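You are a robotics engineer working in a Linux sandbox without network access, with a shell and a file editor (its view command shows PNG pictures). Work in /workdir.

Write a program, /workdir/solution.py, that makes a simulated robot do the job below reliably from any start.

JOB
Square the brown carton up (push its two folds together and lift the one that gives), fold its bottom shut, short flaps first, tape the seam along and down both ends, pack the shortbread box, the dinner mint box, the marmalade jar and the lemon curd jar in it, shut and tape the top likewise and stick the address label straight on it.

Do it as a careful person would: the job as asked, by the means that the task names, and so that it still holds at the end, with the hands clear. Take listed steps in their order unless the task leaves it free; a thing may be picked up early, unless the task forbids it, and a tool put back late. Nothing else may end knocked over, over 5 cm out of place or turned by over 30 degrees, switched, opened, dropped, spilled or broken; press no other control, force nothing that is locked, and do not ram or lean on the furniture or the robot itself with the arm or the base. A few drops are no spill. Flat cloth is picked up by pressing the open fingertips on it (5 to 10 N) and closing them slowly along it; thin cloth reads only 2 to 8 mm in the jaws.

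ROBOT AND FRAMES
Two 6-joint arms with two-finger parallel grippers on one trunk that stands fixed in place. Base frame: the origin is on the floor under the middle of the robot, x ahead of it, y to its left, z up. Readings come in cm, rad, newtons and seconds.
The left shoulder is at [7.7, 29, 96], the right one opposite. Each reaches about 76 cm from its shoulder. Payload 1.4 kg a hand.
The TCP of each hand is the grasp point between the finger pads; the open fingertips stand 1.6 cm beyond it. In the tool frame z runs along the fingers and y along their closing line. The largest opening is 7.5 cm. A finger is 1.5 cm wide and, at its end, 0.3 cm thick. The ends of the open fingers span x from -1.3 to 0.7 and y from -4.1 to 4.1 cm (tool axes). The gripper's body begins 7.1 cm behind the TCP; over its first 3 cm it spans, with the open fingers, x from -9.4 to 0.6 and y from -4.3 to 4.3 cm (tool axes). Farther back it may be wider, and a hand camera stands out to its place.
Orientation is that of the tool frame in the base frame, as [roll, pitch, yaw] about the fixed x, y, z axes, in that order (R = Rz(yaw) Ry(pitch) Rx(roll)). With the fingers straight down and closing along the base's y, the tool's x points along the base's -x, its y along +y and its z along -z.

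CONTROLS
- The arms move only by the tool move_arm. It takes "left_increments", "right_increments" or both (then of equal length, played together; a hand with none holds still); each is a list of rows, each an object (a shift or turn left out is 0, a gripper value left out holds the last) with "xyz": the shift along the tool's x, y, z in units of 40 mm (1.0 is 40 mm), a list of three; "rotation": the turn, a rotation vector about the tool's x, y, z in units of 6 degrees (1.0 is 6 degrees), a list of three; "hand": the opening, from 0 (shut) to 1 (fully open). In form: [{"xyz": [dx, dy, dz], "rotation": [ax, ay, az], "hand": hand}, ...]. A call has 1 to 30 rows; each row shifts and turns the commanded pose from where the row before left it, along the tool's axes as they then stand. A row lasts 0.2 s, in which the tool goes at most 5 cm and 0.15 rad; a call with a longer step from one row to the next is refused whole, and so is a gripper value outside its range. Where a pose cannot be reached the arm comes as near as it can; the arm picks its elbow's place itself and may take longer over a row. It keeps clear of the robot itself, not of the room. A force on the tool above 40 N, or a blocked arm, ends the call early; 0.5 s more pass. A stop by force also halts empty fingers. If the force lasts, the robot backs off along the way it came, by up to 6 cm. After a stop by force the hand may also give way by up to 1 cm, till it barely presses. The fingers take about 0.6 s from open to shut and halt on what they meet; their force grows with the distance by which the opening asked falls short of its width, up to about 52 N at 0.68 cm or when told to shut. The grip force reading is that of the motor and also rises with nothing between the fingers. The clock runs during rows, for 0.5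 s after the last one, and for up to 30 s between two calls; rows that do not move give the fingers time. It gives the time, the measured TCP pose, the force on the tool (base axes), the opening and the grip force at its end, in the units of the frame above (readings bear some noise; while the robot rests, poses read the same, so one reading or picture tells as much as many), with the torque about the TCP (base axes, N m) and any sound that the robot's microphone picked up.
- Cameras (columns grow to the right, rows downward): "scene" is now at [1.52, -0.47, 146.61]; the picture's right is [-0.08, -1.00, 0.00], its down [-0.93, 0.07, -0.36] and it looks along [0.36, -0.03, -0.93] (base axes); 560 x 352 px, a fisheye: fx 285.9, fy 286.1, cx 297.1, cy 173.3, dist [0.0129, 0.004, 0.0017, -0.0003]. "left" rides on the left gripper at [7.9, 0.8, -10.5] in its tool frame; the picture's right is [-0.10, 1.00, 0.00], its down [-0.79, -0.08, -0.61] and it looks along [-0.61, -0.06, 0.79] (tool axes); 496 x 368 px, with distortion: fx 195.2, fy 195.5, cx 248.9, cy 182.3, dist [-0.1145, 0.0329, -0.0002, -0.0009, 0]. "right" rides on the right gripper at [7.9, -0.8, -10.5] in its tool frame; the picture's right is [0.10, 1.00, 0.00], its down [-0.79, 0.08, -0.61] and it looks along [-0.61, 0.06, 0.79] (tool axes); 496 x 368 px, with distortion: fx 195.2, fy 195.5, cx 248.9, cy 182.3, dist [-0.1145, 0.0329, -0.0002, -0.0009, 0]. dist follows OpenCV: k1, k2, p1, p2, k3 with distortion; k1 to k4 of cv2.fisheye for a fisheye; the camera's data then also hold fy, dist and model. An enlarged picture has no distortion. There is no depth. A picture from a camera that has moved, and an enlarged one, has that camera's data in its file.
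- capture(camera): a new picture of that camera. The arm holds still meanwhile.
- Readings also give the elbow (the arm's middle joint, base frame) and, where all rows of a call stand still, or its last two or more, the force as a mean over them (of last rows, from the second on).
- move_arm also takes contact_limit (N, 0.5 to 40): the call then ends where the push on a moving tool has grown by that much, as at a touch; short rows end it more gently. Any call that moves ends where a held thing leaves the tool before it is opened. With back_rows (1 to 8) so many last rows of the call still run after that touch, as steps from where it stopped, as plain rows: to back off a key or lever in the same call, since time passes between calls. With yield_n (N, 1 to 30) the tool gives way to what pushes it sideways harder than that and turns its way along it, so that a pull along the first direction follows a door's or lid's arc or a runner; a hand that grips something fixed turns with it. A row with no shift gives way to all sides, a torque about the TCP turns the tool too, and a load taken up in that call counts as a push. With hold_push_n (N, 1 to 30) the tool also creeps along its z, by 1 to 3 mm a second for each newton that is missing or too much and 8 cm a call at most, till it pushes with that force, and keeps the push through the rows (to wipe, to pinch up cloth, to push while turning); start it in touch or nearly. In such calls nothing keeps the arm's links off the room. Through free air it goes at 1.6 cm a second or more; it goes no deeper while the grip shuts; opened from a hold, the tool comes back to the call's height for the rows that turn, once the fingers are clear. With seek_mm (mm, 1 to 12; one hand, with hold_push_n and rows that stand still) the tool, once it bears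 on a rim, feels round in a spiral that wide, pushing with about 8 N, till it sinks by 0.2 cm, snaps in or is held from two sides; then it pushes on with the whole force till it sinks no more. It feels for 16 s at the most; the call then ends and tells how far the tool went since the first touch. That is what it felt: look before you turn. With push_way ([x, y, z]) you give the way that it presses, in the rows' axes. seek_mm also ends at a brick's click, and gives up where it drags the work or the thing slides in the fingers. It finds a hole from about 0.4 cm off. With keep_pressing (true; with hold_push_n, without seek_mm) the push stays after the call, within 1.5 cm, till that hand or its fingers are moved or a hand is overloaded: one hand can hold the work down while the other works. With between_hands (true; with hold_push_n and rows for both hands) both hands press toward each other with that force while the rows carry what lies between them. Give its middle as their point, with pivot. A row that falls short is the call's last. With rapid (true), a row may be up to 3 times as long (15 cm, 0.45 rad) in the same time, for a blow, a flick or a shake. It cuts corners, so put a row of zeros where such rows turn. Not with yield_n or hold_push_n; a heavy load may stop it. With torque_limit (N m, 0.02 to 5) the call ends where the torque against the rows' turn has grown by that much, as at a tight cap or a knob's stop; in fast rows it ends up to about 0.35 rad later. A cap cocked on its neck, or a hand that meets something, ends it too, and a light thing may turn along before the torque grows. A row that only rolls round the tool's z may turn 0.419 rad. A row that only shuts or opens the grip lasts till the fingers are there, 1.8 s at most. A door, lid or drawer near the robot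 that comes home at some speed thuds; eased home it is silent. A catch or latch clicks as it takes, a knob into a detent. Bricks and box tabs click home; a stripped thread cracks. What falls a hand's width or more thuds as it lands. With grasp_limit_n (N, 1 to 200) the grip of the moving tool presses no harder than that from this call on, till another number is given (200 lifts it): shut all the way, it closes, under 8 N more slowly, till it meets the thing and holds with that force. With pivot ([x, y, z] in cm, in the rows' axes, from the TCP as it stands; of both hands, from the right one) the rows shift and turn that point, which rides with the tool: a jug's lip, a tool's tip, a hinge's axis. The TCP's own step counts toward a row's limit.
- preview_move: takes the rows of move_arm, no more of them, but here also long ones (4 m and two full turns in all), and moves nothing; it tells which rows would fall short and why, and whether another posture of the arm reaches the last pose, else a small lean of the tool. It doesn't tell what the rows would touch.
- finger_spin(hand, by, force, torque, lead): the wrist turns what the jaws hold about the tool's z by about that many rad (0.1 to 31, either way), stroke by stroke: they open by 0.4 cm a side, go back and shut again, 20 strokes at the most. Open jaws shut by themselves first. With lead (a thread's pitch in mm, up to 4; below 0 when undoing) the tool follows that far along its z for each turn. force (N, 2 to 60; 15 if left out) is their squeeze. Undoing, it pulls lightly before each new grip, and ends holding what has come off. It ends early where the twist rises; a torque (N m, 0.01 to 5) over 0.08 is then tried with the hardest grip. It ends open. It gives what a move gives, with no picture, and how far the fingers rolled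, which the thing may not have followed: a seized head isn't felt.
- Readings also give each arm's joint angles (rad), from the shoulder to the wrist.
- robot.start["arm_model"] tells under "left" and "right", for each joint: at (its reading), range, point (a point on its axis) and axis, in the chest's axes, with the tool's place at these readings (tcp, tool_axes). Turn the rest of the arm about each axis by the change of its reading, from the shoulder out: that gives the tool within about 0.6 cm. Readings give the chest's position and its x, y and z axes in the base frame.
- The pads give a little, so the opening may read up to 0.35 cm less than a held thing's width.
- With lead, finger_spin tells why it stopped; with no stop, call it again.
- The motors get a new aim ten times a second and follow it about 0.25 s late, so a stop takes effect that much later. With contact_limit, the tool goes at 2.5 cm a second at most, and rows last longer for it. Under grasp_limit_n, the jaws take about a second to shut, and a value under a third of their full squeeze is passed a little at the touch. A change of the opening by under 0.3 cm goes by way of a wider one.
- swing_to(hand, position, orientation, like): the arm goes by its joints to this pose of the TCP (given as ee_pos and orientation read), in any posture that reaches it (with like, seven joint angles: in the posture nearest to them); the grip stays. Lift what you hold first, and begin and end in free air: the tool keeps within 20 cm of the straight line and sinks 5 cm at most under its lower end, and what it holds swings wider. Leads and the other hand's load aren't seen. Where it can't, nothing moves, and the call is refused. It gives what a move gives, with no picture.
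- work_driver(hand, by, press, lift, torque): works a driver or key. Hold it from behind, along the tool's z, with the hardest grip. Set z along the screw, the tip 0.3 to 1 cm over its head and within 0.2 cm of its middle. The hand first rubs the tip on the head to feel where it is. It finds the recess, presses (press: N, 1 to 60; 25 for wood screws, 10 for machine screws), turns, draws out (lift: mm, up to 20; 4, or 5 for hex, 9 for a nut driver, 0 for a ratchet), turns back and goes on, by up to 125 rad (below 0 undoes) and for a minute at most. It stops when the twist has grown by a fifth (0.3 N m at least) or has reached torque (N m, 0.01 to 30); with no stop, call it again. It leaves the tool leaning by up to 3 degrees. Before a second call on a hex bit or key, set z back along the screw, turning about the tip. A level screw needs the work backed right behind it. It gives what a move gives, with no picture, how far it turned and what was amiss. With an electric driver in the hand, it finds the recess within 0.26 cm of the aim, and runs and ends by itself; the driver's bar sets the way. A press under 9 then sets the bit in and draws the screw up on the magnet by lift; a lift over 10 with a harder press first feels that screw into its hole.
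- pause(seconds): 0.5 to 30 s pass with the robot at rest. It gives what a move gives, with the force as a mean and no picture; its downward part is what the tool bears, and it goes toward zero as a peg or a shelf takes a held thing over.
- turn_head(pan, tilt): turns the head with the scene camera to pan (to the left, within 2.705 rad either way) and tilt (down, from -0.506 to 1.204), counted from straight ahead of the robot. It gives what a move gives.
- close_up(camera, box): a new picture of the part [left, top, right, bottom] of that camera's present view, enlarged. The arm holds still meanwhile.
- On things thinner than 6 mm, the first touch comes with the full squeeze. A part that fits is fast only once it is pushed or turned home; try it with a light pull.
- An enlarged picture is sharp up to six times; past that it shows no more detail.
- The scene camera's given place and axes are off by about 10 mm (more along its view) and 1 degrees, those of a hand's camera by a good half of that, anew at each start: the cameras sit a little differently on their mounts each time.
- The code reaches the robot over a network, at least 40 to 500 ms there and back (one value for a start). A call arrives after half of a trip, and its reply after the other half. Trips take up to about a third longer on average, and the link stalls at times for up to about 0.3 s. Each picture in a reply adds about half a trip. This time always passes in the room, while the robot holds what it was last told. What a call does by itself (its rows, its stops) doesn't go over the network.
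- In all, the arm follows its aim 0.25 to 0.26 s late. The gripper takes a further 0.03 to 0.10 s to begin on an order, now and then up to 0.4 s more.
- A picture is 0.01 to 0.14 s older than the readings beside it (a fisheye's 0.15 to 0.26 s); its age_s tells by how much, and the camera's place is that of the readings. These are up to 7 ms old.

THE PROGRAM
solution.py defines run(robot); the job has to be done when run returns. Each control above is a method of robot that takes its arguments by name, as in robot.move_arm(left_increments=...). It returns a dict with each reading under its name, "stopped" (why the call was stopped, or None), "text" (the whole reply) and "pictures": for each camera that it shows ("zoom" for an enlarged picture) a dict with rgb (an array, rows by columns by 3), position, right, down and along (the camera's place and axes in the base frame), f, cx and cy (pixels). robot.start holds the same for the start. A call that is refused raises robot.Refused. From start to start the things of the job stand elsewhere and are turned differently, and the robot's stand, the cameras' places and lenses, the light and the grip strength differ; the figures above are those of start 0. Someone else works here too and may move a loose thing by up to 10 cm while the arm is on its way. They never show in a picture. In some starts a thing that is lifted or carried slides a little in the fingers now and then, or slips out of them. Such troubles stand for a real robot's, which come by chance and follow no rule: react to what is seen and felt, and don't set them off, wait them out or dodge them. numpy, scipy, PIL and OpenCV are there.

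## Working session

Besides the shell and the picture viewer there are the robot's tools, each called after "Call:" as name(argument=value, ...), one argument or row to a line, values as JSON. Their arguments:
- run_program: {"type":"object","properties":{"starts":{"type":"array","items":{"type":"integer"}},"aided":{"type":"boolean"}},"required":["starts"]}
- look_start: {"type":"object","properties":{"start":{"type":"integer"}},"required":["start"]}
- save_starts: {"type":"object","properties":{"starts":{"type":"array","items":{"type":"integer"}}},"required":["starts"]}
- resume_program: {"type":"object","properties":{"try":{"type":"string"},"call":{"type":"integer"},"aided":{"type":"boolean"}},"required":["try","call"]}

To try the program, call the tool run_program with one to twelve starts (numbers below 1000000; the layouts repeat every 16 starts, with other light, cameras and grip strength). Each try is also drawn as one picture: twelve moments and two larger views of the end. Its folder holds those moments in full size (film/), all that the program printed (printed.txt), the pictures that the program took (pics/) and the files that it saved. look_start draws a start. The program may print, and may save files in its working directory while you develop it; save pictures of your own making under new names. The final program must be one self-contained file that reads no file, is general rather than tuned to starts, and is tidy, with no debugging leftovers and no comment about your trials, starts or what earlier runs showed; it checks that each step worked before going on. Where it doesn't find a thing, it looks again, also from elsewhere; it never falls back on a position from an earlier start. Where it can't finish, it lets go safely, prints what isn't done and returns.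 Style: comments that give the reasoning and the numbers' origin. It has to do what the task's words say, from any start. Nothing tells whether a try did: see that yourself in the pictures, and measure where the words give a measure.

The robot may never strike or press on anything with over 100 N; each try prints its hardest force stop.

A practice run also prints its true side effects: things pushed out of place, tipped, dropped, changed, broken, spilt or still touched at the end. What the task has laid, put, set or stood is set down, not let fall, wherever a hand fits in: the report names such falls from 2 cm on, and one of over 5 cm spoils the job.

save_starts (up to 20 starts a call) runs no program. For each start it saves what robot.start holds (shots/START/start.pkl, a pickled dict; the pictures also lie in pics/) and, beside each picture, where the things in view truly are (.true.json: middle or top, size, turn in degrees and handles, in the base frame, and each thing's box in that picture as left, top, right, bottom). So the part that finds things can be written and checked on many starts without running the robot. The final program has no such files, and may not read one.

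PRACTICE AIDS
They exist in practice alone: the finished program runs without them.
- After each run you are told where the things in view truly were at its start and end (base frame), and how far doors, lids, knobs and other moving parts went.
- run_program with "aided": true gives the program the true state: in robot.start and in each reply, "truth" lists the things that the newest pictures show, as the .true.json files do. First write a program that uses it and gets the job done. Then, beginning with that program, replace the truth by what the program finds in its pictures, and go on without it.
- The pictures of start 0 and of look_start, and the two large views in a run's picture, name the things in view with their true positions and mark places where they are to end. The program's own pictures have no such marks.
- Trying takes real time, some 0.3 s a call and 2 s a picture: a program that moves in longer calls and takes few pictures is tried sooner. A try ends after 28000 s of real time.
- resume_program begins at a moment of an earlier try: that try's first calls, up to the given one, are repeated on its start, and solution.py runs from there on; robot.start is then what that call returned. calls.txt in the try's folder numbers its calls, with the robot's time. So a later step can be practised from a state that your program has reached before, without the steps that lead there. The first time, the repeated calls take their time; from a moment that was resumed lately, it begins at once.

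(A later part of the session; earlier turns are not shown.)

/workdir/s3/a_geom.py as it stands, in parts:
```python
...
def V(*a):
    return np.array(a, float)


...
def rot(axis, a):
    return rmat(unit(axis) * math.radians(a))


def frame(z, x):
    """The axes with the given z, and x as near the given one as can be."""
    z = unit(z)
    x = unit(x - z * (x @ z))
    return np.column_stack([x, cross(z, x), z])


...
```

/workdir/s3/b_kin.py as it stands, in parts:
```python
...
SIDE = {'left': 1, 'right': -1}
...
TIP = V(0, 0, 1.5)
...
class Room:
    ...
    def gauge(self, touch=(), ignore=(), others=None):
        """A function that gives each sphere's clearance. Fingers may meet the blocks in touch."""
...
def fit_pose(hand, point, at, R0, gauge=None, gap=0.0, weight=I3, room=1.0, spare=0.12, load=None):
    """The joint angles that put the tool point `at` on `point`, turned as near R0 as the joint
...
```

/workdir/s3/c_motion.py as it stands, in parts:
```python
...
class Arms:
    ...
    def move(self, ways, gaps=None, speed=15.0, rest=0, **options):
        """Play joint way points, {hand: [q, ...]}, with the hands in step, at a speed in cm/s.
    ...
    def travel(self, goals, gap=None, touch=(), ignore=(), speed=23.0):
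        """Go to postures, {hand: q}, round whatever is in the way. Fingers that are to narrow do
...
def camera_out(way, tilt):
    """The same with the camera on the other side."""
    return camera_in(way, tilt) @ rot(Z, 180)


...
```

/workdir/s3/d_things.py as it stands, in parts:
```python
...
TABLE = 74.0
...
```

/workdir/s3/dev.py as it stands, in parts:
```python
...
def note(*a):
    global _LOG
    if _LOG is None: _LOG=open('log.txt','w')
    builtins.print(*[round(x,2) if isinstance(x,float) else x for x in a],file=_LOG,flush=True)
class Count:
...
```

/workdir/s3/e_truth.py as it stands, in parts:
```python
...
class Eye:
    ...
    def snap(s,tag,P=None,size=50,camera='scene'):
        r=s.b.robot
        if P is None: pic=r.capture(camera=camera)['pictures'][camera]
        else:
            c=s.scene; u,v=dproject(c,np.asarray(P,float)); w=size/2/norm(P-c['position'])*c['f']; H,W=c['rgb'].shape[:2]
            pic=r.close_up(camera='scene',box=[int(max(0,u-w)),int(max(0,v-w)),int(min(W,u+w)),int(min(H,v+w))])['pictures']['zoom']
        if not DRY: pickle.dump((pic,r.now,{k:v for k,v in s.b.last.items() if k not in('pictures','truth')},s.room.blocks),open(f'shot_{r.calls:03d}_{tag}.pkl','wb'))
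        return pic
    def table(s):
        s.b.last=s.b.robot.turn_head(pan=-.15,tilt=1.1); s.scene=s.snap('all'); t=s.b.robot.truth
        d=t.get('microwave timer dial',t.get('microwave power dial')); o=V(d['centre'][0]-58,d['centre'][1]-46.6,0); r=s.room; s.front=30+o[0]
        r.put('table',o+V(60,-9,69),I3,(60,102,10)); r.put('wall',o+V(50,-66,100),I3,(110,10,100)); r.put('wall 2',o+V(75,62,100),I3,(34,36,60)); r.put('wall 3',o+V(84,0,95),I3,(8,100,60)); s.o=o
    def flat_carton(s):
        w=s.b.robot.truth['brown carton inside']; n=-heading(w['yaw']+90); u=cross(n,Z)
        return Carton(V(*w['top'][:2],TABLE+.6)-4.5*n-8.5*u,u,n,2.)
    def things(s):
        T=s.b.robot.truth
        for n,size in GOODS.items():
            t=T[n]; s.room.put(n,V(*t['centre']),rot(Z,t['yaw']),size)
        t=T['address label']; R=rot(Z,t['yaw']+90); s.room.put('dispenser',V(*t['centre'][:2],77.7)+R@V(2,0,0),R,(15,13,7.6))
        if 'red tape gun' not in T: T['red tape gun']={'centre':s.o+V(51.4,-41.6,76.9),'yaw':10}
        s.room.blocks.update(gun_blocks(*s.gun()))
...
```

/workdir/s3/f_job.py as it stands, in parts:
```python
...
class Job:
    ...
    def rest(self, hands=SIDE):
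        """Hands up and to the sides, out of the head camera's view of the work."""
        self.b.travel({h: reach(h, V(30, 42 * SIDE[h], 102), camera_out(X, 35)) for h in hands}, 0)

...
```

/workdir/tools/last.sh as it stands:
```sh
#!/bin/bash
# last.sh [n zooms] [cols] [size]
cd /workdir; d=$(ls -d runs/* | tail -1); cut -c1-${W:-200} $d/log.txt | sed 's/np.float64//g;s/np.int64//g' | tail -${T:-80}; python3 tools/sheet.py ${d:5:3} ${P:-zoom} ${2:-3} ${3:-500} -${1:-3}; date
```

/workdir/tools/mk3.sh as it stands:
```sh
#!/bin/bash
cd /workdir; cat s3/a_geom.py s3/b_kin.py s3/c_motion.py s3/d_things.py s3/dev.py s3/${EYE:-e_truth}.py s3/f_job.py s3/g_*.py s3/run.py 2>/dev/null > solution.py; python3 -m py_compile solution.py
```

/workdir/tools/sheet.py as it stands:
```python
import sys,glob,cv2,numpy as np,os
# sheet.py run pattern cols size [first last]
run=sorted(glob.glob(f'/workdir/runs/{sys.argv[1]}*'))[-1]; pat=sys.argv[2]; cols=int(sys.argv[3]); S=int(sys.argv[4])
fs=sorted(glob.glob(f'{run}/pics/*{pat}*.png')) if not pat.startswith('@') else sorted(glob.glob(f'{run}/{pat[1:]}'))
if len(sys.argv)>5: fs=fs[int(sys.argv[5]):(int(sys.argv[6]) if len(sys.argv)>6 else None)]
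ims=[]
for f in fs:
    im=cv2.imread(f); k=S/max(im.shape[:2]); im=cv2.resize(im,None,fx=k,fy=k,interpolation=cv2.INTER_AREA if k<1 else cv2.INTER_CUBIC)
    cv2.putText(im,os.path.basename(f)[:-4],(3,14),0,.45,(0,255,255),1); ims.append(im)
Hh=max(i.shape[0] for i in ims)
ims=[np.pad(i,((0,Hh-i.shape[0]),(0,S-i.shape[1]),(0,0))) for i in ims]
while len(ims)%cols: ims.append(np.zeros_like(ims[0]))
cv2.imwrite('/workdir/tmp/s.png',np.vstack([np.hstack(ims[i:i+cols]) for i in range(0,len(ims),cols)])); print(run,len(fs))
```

Call:
run_program(
  starts=[0],
  aided=true,
)

```text
start 0: the program crashed; ended at 29 s after 14 calls; force stops 0; side effects: none; picture: runs/041_start0/film.png
truly, at the start (base frame, cm): shortbread box middle [65.5, 14.0, 75.8], turned 95.0 degrees; brown carton inside top [43.0, 0.0, 82.8], turned -90.0 degrees; dinner mint box middle [66.2, -5.2, 75.5], turned 116.0 degrees; marmalade jar middle [49.9, 34.3, 77.0], turned 111.0 degrees; lemon curd jar middle [41.6, 35.6, 77.0], turned -94.0 degrees; address label middle [68.5, -23.5, 81.5], turned -90.0 degrees; brown carton left bottom flap middle [38.5, 3.5, 74.9], turned to 0.0 degrees (shut 90.0, open 0.0); brown carton front bottom flap middle [38.1, 0.0, 74.2], turned to 0.0 degrees (shut 90.0, open 0.0); brown carton left wall middle [47.5, 3.5, 74.9], turned to 2.0 degrees (shut 90.0, open 0.0); red tape gun middle [51.4, -41.6, 76.9], turned 10.0 degrees; brown carton right bottom flap middle [38.5, -20.5, 74.5], turned to -0.0 degrees (shut 90.0, open 0.0); brown carton left top flap middle [56.5, 3.5, 74.9], turned to 0.0 degrees (shut 90.0, open 0.0); brown carton back bottom flap middle [38.1, -17.0, 75.2], turned to 0.0 degrees (shut 90.0, open 0.0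); brown carton back wall middle [47.5, -17.0, 75.2], turned to 178.0 degrees (shut 90.0, open 0.0); microwave timer dial middle [58.0, 46.6, 100.7], turned to 0.0 degrees (shut 0.0, open 300.0); microwave power dial middle [58.0, 46.6, 110.4], turned to 180.0 degrees (shut 0.0, open 180.0)
truly, at the end (base frame, cm): brown carton middle [47.5, -0.8, 74.2], turned -90.0 degrees; shortbread box middle [65.5, 14.0, 75.8], turned 95.0 degrees; brown carton inside top [43.0, -0.8, 82.8], turned -90.0 degrees; dinner mint box middle [66.2, -5.2, 75.5], turned 116.0 degrees; marmalade jar middle [49.9, 34.3, 77.0], turned 111.0 degrees; lemon curd jar middle [41.6, 35.6, 77.0], turned -94.0 degrees; address label middle [68.5, -23.5, 81.5], turned -90.0 degrees; brown carton left wall middle [47.5, 2.7, 74.9], turned to 2.0 degrees (shut 90.0, open 0.0); brown carton left top flap middle [56.5, 2.7, 74.9], turned to 0.0 degrees (shut 90.0, open 0.0); brown carton left bottom flap middle [38.5, 2.7, 74.9], turned to 0.0 degrees (shut 90.0, open 0.0); brown carton front top flap middle [56.9, -0.8, 74.2], turned to 0.0 degrees (shut 90.0, open 0.0); brown carton front bottom flap middle [38.1, -0.8, 74.2], turned to 0.0 degrees (shut 90.0, open 0.0); red tape gun middle [51.4, -41.8, 76.9], turned 9.0 degrees; brown carton right wall middle [47.4, -21.3, 74.5], turned to 2.0 degrees (shut 90.0, open 0.0); brown carton back wall middle [47.5, -17.8, 75.2], turned to 178.0 degrees (shut 90.0, open 0.0); brown carton right bottom flap middle [38.5, -21.3, 74.5], turned to -0.0 degrees (shut 90.0, open 0.0)
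truly, parts that move: brown carton left bottom flap turns from 90 (shut) to 0 (open) degrees: 0 at the start, 0 to 0 on the way, 0 at the end; brown carton front bottom flap turns from 90 (shut) to 0 (open) degrees: 0 at the start, 0 to 0 on the way, 0 at the end; brown carton left wall turns from 90 (shut) to 0 (open) degrees: 2 at the start, 2 to 2 on the way, 2 at the end; brown carton right bottom flap turns from 90 (shut) to 0 (open) degrees: -0 at the start, -0 to -0 on the way, -0 at the end; brown carton left top flap turns from 90 (shut) to 0 (open) degrees: 0 at the start, 0 to 0 on the way, 0 at the end; brown carton back bottom flap turns from 90 (shut) to 0 (open) degrees: 0 at the start, 0 to 0 on the way, 0 at the end; brown carton back wall turns from 90 (shut) to 0 (open) degrees: 178 at the start, 178 to 178 on the way, 178 at the end; microwave timer dial turns from 0 (shut) to 300 (open) degrees: 0 at the start, 0 to 0 on the way, 0 at the end
Traceback (most recent call last):
  File "solution.py", line 794, in run
    j.quarter_turn(ON_FLAPS); j.see_carton(); save(j,'stand')
    ~~~~~~~~~~~~~~^^^^^^^^^^
  File "solution.py", line 787, in quarter_turn
    self.carry(self.spots(goal, V(36, -8)), 2.0)
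    ~~~~~~~~~~^^^^^^^^^^^^^^^^^^^^^^^^^^^^^^^^^^
  File "solution.py", line 757, in carry
    b.travel({h: offset(h, q[h][0], SIDE[h] * keys[0].u * wide) for h in SIDE}, 7.5)
    ~~~~~~~~^^^^^^^^^^^^^^^^^^^^^^^^^^^^^^^^^^^^^^^^^^^^^^^^^^^^^^^^^^^^^^^^^^^^^^^^
  File "solution.py", line 356, in travel
    ways = {h: path(h, goals[OTHER[h]]) for h in goals}
               ~~~~^^^^^^^^^^^^^^^^^^^^
  File "solution.py", line 348, in path
    return find_path(h, self.told[h], goals[h], self.gauge(h, touch, ignore, other), self.gap(h), self.load[h])
  File "solution.py", line 260, in find_path
    raise Failed(f'no free way for the {hand} arm')
<run_path>.Failed: no free way for the right arm
```

```bash
cd /workdir; T=60 W=190 tools/last.sh 3 3 500; cat runs/041_start0/calls.txt | cut -c1-200; cat exp/e11*.py | head -90
```

```text
squeeze {'left': 0.44552507871729574, 'right': 0.9821793211164191} 0.15 -4.58
(2, 26) [ -2.1 -13.8   6.7] [ -2.4 -27.6   5.9] | CNone yNone tNone wall 2 bot 0 -0 0 0 top 0 nan nan 0
(25, 10) [ 0.1 -9.2  3.7] [ -0.9 -34.6   8.5] | CNone yNone tNone wall 2 bot 0 -0 0 0 top 0 nan nan 0
(118, 2.5) [  0.  -15.4   2.3] [ -0.1 -28.2  11.3] | CNone yNone tNone wall 2 bot 0 -0 0 0 top 0 nan nan 0
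| CNone yNone tNone wall 2 bot 0 -0 0 0 top 0 nan nan 0
(148, 3) [-0.1  0.7 13.5] [ -0.1 -24.1   6.7] | CNone yNone tNone wall 2 bot 0 -0 0 0 top 0 nan nan 0
(75, 0) [-0.1  0.7 13.5] [ -0.1 -38.2  15.9] | CNone yNone tNone wall 2 bot 0 -0 0 0 top 0 nan nan 0
  see [47.5 -9.3 74.7] 90.0 2 off [ 0.   2.6  0.  -8.1] res 0.04 3 [0, 0, 0, 0]
== ckpt square call 14 t 28.4
carry [40.  -9.  87.6] 88 [-0.03, -0.04]
carry [40.  -6.  87.6] 88 [-0.03, -0.04]
carry [ 40.  -12.   87.6] 88 [-0.03, -0.04]
carry [40.  -3.  87.6] 88 [-0.03, -0.04]
carry [42.  -9.  87.6] 88 [-0.03, -0.04]
carry [ 40.  -15.   87.6] 88 [-0.03, -0.04]
carry [42.  -6.  87.6] 88 [-0.03, -0.04]
carry [ 42.  -12.   87.6] 88 [-0.03, -0.04]
carry [40.   0.  87.6] 88 [-0.03, -0.04]
carry [42.  -3.  87.6] 88 [-0.03, -0.04]
carry [ 42.  -15.   87.6] 88 [-0.03, -0.04]
carry [ 40.  -18.   87.6] 88 [-0.03, -0.04]
carry [42.   0.  87.6] 88 [-0.03, -0.04]
carry [44.  -9.  87.6] 88 [-0.03, -0.04]
/workdir/runs/041_start0 1
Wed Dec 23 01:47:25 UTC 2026
1 1.1 s turn_head
2 1.2 s capture
3 6.6 s move_arm
4 8.2 s move_arm
5 9.8 s move_arm
6 11.7 s move_arm
7 14.1 s move_arm
8 17.8 s move_arm
9 18.6 s move_arm
10 20.6 s move_arm
11 24.3 s move_arm
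12 27.2 s move_arm
13 28.4 s move_arm
14 28.4 s close_up
def run(robot):
    b=Bot(robot); setup(b)
    head(b,0,1.0)
    O=V(46.5,0,74)
    RL=rot(X,deg(-10))@DOWN; RR=rot(X,deg(10))@DOWN
    jgo(b,'left',V(32,20,98),DOWN,g=0)
    both(b,[(tip(O+V(0,17.4,9),RL),RL,0),(tip(O+V(0,17.4,1),RL),RL,0)],[(tip(O+V(0,-30.4,9),RR),RR,0),(tip(O+V(0,-30.4,0),RR),RR,0),])
    b.go('right',tip(O+V(0,-26.2,0),RR),step=1)
    O[1]=truth(b)['brown carton left wall']['centre'][1]-3.5; print(O)
    RL=rot(X,deg(-28))@DOWN; RR=rot(X,deg(28))@DOWN
    both(b,[(tip(O+V(0,13.2,1),RL),RL,0),(tip(O+V(0,13.2,-.8),RL),RL,0)],[(tip(O+V(0,-30.2,1),RR),RR,0),(tip(O+V(0,-30.2,-.8),RR),RR,0),])
    z0=[tz(b,'left')[2]-74,tz(b,'right')[2]-74]; print('table',z0)
    def sq(F,th,back=0,zl=.3):
        RL=rot(X,deg(-28-max(0,th-80)*.9))@DOWN; RR=rot(X,deg(28))@DOWN
        r=17-np.clip((th-25)/35,0,1)*1.5
        pl=O+V(0,12.2,zl+z0[0]); pr=O+V(0,-12.2-r*np.cos(deg(th)),.3+r*np.sin(deg(th))+z0[1]); u=unit(pl-pr)
        L=push('left',tip(pl+Y*back,RL),RL,-F*u,TIP); R=push('right',tip(pr-back*u,RR),RR,F*u,TIP)
        ok=both(b,[L],[R],step=3)
        print(F,th,'L',tz(b,'left')-V(0,0,74+z0[0]),'R',tz(b,'right')-V(0,0,74+z0[1]),wall(b))
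    sq(0,2,.8); sq(0,2,-.5); sq(5,2); sq(26,2); sq(26,6); sq(20,13); sq(10,25)
    zoom(b,'scene',O+V(0,-4,8),60)
    sq(4,40)
    for th in (55,70,80,90): sq(2,th)
    save(b,'sq90',O=O,z0=z0)
    for th in (100,110,120,130): sq(2,th,zl=.8)
    zoom(b,'scene',O+V(0,-4,8),50)
    for th in (120,110,100,90,80,70,60,50,40): sq(0,th,zl=.8)
    b.last=b.r.pause(seconds=5); print(ctruth(truth(b)))
    zoom(b,'scene',O+V(0,-4,8),50)
```

View /workdir/runs/041_start0/film.png

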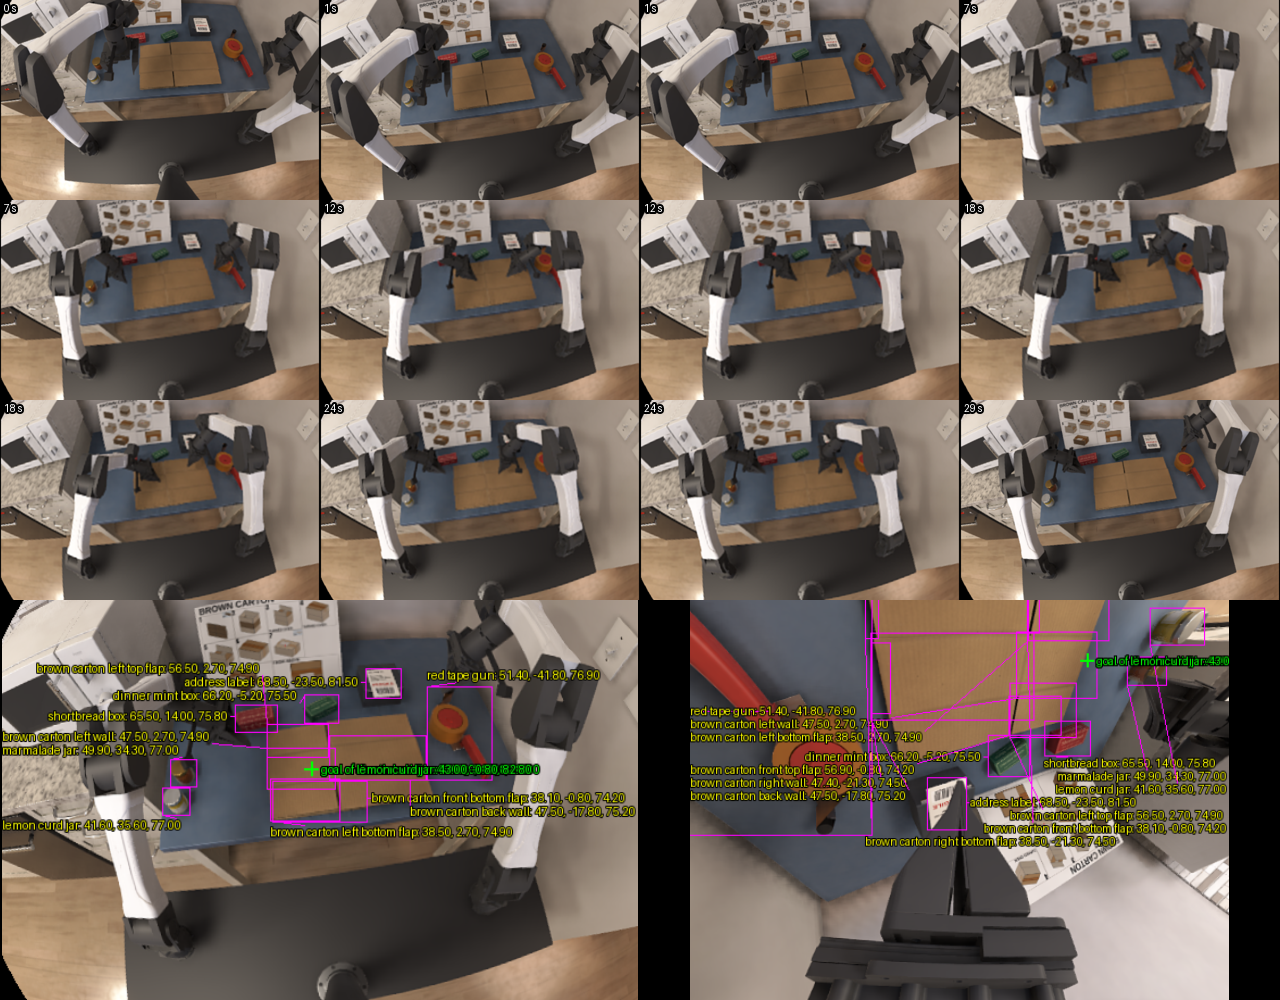

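```bash
cd /workdir; grep -l "^table" runs/*/printed.txt runs/*/log.txt 2>/dev/null; for f in $(grep -l "^table" runs/*/printed.txt runs/*/log.txt 2>/dev/null | tail -2); do echo $f; head -32 $f | cut -c1-220; done; grep -n "def push" -A12 exp/lib*.py | head -40; grep -n "def tip\|def tz\|^TIP" -A2 exp/*lib*.py | head -20
```

```text
runs/010_start13/log.txt
runs/011_start13/log.txt
runs/012_start0/log.txt
runs/015_start0/log.txt
runs/012_start0/log.txt
[46.5  2.6 74. ]
table [np.float64(0.3502420627584115), np.float64(-0.04268918949296108)]
0 2 L [46.47 15.65  0.23] [ 2.9 -1.  -1.6] R [ 46.24 -27.27   0.51] [ 2.1  0.6 -1.9] [('left wall', [48.0, 6.2, 74.9], 2.0, None)]
0 2 L [46.36 14.59  0.22] [ 5.1  1.3 -1.7] R [ 46.4  -26.17   0.62] [ 3.  -0.6 -1.8] [('left wall', [48.0, 6.3, 74.9], 2.0, None)]
5 2 L [46.21 14.42  0.25] [-6.5  3.9  1.4] R [ 46.29 -25.95   0.68] [-4.9 -1.4  0.8] [('left wall', [48.0, 6.3, 74.9], 2.0, None)]
26 2 L [46.01 13.62  0.46] [-1.3 22.8 -0.9] R [ 46.39 -25.17   1.16] [ -2.3 -21.    1.2] [('left wall', [47.9, 6.4, 75.0], 3.2, None)]
26 6 L [46.   13.59  0.51] [-0.3 21.8 -1.4] R [ 46.3  -25.25   1.72] [  0.1 -22.5  -1. ] [('left wall', [47.9, 6.3, 75.3], 5.1, None)]
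20 13 L [46.22 13.81  0.42] [ 1.2 15.6 -0.9] R [ 46.12 -25.22   3.8 ] [ -0.6 -14.5  -1.7] [('left wall', [48.0, 6.4, 76.4], 12.1, None)]
10 25 L [46.46 14.11  0.43] [-7.   7.4 -1.3] R [ 46.26 -24.56   7.05] [ 1.  -8.1 -1.9] [('left wall', [48.2, 6.9, 78.1], 23.8, None)]
4 40 L [46.51 14.58  0.27] [ 8.5  3.9 -2.7] R [ 46.43 -22.83  10.59] [-4.2 -4.6 -1.9] [('left wall', [48.2, 8.0, 79.4], 33.1, None)]
4 55 L [46.51 14.62  0.25] [ 2.3  1.7 -0.4] R [ 46.5  -19.43  13.53] [ 4.  -4.   0.3] [('left wall', [48.3, 9.7, 81.2], 51.8, None)]
4 70 L [46.42 14.71  0.26] [-0.5  3.4 -2.1] R [ 46.62 -15.27  15.91] [ 4.4 -3.1  2. ] [('left wall', [48.3, 11.8, 82.5], 68.4, None)]
4 80 L [46.75 14.3   1.07] [ 1.3  1.2 -0.9] R [ 46.61 -12.22  17.01] [-4.  -2.8  0.2] [('left wall', [48.6, 13.1, 83.7], 82.7, None)]
4 90 L [46.59 14.07  1.12] [-0.4  0.5 -0.2] R [46.76 -9.15 17.3 ] [ 0.6 -2.   1.7] [('left wall', [48.6, 14.4, 83.9], 94.4, None)]
0 90 L [46.56 16.37  0.23] [-6.2 -1.6  0.9] R [ 46.51 -10.91  17.45] [-0.8 -0.8 -0.8] [('', [48.0, 3.9, 74.3], None, 1), ('left wall', [48.5, 14.4, 82.9], 79.1, None)]
0 80 L [46.59 16.21  0.23] [ 2.   0.  -1.8] R [ 46.6  -13.72  17.47] [8.1 0.8 0.3] [('', [48.0, 3.9, 74.2], None, 0), ('left wall', [48.2, 8.3, 78.2], 25.7, None)]
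0 70 L [46.58 16.23  0.17] [ 2.2  0.5 -0.1] R [ 46.72 -16.69  16.74] [9.4 0.8 2. ] [('', [48.0, 3.9, 74.2], None, 0), ('left wall', [48.2, 8.3, 78.2], 25.7, None)]
0 60 L [46.56 16.21  0.17] [0.5 0.  0.1] R [ 46.69 -19.34  15.65] [0.1 0.4 1.3] [('', [48.0, 3.9, 74.2], None, 0), ('left wall', [48.2, 8.3, 78.2], 25.7, None)]
0 50 L [46.56 16.21  0.17] [0.  0.3 0.3] R [ 46.6  -21.82  14.13] [0.4 0.2 1.9] [('', [48.0, 3.9, 74.2], None, 0), ('left wall', [48.2, 8.3, 78.2], 25.7, None)]
3 60 L [46.33 13.69  0.69] [-8.   0.5  2.3] R [ 46.16 -17.06  14.59] [-0.7 -0.4 -1. ] [('', [48.0, 1.7, 74.4], None, 1), ('left wall', [48.2, 6.1, 78.5], 25.6, None)]
3 75 L [46.53 13.4   1.12] [ 1.7 -0.8 -0.1] R [ 46.08 -13.24  16.25] [ 2.9 -0.1  0.2] [('', [48.1, 1.3, 74.5], None, 2), ('left wall', [48.3, 5.5, 78.6], 24.8, None)]
3 90 L [46.62 13.57  1.63] [-0.1  0.6  1. ] R [46.22 -9.1  16.83] [-1.1 -0.3  0.3] [('', [48.1, 1.3, 74.2], None, 0), ('left wall', [48.3, 5.7, 78.1], 24.7, None)]
3 100 L [46.41 13.56  1.7 ] [-8.3 -1.8  2.7] R [46.33 -6.44 17.01] [2.9 0.6 1.4] [('', [48.1, 1.3, 74.2], None, 0), ('left wall', [48.3, 5.7, 78.1], 24.7, None)]
3 110 L [46.43 13.8   1.73] [-4.3 -0.9  1.6] R [46.37 -3.59 16.08] [-7.4 -0.7 -0.4] [('', [48.1, 1.3, 74.2], None, 0), ('left wall', [48.3, 5.7, 78.1], 24.7, None)]
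3 120 L [46.51 13.93  1.83] [ 0.3 -0.9  0.9] R [46.2  -0.89 14.7 ] [ 2.  -0.3  0.9] [('', [48.1, 1.3, 74.2], None, 0), ('left wall', [48.3, 5.7, 78.1], 24.7, None)]
0 115 L [46.53 16.26  0.4 ] [-2.5 -2.2  1.1] R [46.27 -3.53 16.34] [5.1 1.6 0.3] [('', [48.1, 1.3, 74.2], None, 0), ('left wall', [48.3, 5.7, 78.1], 24.7, None)]
0 100 L [46.55 16.24  0.39] [ 8.6  2.7 -5.6] R [46.29 -7.9  17.39] [ 0.5  0.6 -0.9] [('', [48.1, 1.3, 74.2], None, 0), ('left wall', [48.3, 5.7, 78.1], 24.7, None)]
0 90 L [46.55 16.38  0.29] [-5.9 -1.8  0.7] R [ 46.28 -10.75  17.7 ] [8.6 2.6 0.5] [('', [48.1, 1.3, 74.2], None, 0), ('left wall', [48.3, 5.7, 78.1], 24.7, None)]
0 80 L [46.54 16.14  0.24] [0.1 0.6 0.9] R [ 46.35 -13.72  17.52] [8.9 0.4 0.4] [('', [48.1, 1.3, 74.2], None, 0), ('left wall', [48.3, 5.7, 78.1], 24.7, None)]
0 70 L [46.59 16.21  0.17] [-5.   0.2  1.1] R [ 46.36 -16.6   16.8 ] [-5.2 -0.1 -1.5] [('', [48.1, 1.3, 74.2], None, 0), ('left wall', [48.3, 5.7, 78.1], 24.7, None)]
0 60 L [46.49 16.16  0.18] [ 0.7  0.  -0.8] R [ 46.43 -19.21  15.77] [7.1 0.4 0.4] [('', [48.1, 1.3, 74.2], None, 0), ('left wall', [48.3, 5.7, 78.1], 24.7, None)]
C[48.1, 1.3, 74.2] y-92.0 t0 babofl=0 batofl=0 bawa=155 frbofl=0 frtofl=0 lebofl=0 letofl=0 lewa=25 ribofl=-0
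runs/015_start0/log.txt
[46.5  2.6 74. ]
table [np.float64(0.3502420627584115), np.float64(-0.04268918949296108)]
0 2 L [46.46 15.65  0.24] R [ 46.23 -27.26   0.42] [('left wall', [48.0, 6.2, 74.9], 2.0, None)]
0 2 L [46.36 14.59  0.21] R [ 46.48 -26.17   0.69] [('left wall', [48.0, 6.3, 74.9], 2.0, None)]
5 2 L [46.25 14.41  0.25] R [ 46.35 -25.98   0.85] [('left wall', [48.0, 6.3, 74.9], 2.0, None)]
26 2 L [46.13 13.55  0.51] R [ 46.19 -25.2    1.21] [('left wall', [47.9, 6.3, 75.0], 3.2, None)]
26 6 L [46.08 13.59  0.58] R [ 46.15 -25.26   1.75] [('left wall', [47.9, 6.3, 75.4], 5.2, None)]
20 13 L [46.12 13.83  0.56] R [ 46.17 -25.19   3.77] [('left wall', [47.9, 6.4, 76.4], 12.1, None)]
10 25 L [46.57 14.07  0.55] R [ 46.41 -24.76   7.01] [('left wall', [48.3, 6.8, 77.8], 20.8, None)]
4 40 L [46.57 14.55  0.28] R [ 46.51 -22.7   10.21] [('', [48.2, 2.8, 74.2], None, 0), ('left wall', [48.3, 8.0, 79.5], 36.0, None)]
2 55 L [46.55 15.18  0.28] R [ 46.67 -19.64  12.86] [('', [48.1, 3.3, 74.2], None, 0), ('left wall', [48.3, 9.8, 80.9], 48.6, None)]
2 70 L [46.53 15.27  0.19] R [ 46.75 -16.14  15.15] [('', [48.1, 3.4, 74.2], None, 0), ('left wall', [48.3, 11.6, 82.0], 62.5, None)]
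2 80 L [46.53 15.29  0.2 ] R [ 46.81 -12.97  16.48] [('', [48.1, 3.4, 74.2], None, 0), ('left wall', [48.4, 13.3, 82.7], 74.4, None)]
2 90 L [46.47 15.42  0.26] R [46.91 -9.55 17.13] [('', [48.1, 3.4, 74.3], None, 0), ('left wall', [48.4, 15.0, 83.0], 86.7, None)]
== ckpt sq90 call 19
2 100 L [46.26 15.35  0.53] R [46.94 -6.21 17.09] [('', [48.0, 3.2, 74.4], None, 1), ('left wall', [48.3, 16.6, 83.2], 99.1, None)]
2 110 L [46.24 14.61  0.69] R [46.93 -3.25 16.23] [('', [48.0, 2.3, 74.5], None, 1), ('left wall', [48.5, 17.6, 82.8], 113.2, None)]
2 120 L [46.38 14.37  0.75] R [46.95 -0.85 14.73] [('', [48.0, 1.9, 74.4], None, 1), ('left wall', [48.7, 18.6, 81.9], 124.3, None)]
STOP stopped in row 2 (left hand): the arm was blocked (hand on something outside); the commanded pose is now the measured one []
2 130 L [46.48 14.61  0.58] R [46.67 -0.24 13.26] [('', [48.1, 2.0, 74.4], None, 1), ('left wall', [48.9, 19.3, 81.5], 129.0, None)]
0 120 L [46.2  14.59  0.55] R [46.56 -1.73 13.93] [('', [48.0, 2.1, 74.3], None, 1), ('left wall', [48.6, 18.7, 81.8], 122.7, None)]
0 110 L [46.27 14.87  0.48] R [46.41 -4.21 14.82] [('', [48.0, 2.3, 74.2], None, 0), ('left wall', [48.6, 17.6, 82.3], 111.7, None)]
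0 100 L [46.42 14.81  0.75] R [46.54 -6.96 15.45] [('', [48.0, 2.2, 74.2], None, 0), ('left wall', [48.5, 16.1, 82.7], 101.6, None)]
0 90 L [46.27 14.89  0.82] R [46.56 -9.79 15.73] [('', [48.0, 2.2, 74.2], None, 0), ('left wall', [48.4, 14.6, 82.9], 91.4, None)]
0 80 L [46.07 14.79  0.87] R [ 46.55 -12.55  15.5 ] [('', [48.0, 2.2, 74.2], None, 0), ('left wall', [48.3, 13.1, 82.8], 81.3, None)]
0 70 L [46.07 14.8   0.82] R [ 46.71 -15.2   14.9 ] [('', [48.0, 2.2, 74.2], None, 0), ('left wall', [48.3, 11.7, 82.5], 71.5, None)]
0 60 L [46.08 14.82  0.83] R [ 46.65 -17.35  13.98] [('', [48.0, 2.2, 74.2], None, 0), ('left wall', [48.3, 10.8, 82.2], 65.1, None)]
0 50 L [46.09 14.82  0.83] R [ 46.64 -19.83  13.05] [('', [48.0, 2.2, 74.2], None, 0), ('left wall', [48.3, 10.5, 82.0], 63.1, None)]
0 40 L [46.09 14.82  0.83] R [ 46.64 -22.2   11.15] [('', [48.0, 2.2, 74.2], None, 0), ('left wall', [48.3, 10.5, 82.0], 63.0, None)]
C[48.0, 2.2, 74.2] y-92.0 t0 babf=0 baw=117 frbf=0 lebf=0 letf=0 lew=63 ribf=-0 ritf=-0 riw=63
exp/sqlib.py:1:TIP=V(0,0,1.5)
exp/sqlib.py-2-tip=lambda p,R,y=0: p-R@V(0,y,1.6)
exp/sqlib.py:3:def tz(b,h): return b.pose(h)[0]+b.pose(h)[1]@V(0,0,1.6)
exp/sqlib.py-4-def wall(b):
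exp/sqlib.py-5-    t=truth(b); return [(k[13:],v['centre'],v.get('now'),v.get('tilt')) for k,v in t.items() if k.endswith(('left wall','carton'))]grep: exp/lib*.py: No such file or directory
```

```bash
cd /workdir; cp s3/run.py s3/run_main.txt; cat > s3/run.py <<'E'
def run(robot):
    j=Job(Count(robot)); b=j.b; e=j.eye
    t0=time.time()
    j.rest(); e.table(); c=e.flat_carton(); e.things()
    m=c.mid.copy(); m[2]=TABLE
    e.snap('L',V(m[0]+6,m[1]+26,75),70); e.snap('R',V(m[0]+6,m[1]-26,75),60); e.snap('M',m,52)
    json.dump(b.robot.truth,open('truth.json','w'),default=lambda x:list(x))
    for k,(du,dn,z,gap) in enumerate([(9,5,3,0),(9,-6,3,7.5),(8,8,16,0)]):
        P={h:m+c.u*SIDE[h]*du+c.n*dn+Z*z for h in SIDE}
        if k==2: P={h:p+(V(1.5,0,146)-p)*0 for h,p in P.items()}
        q={h:fit_pose(h,P[h],TIP,rot(c.n,SIDE[h]*45)@frame(-Z,c.n) if not gap else camera_out(-SIDE[h]*c.u,50),b.gauge(h),gap)[0] for h in SIDE}
        try: b.travel(q,gap)
        except Failed as x: note(x); continue
        b.move({h:[q[h]] for h in SIDE},rest=2)
        e.snap(f'tips{k}',(P['left']+P['right'])/2,36)
        if k==1: e.snap('handL',camera='left'); e.snap('handR',camera='right')
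    note('real',time.time()-t0,t0)
E
tools/mk3.sh; python3 tools/dry3.py 0; python3 tools/dry3.py 5
```

```text
dry ok 20 s 8 calls
dry ok 25 s 8 calls
```

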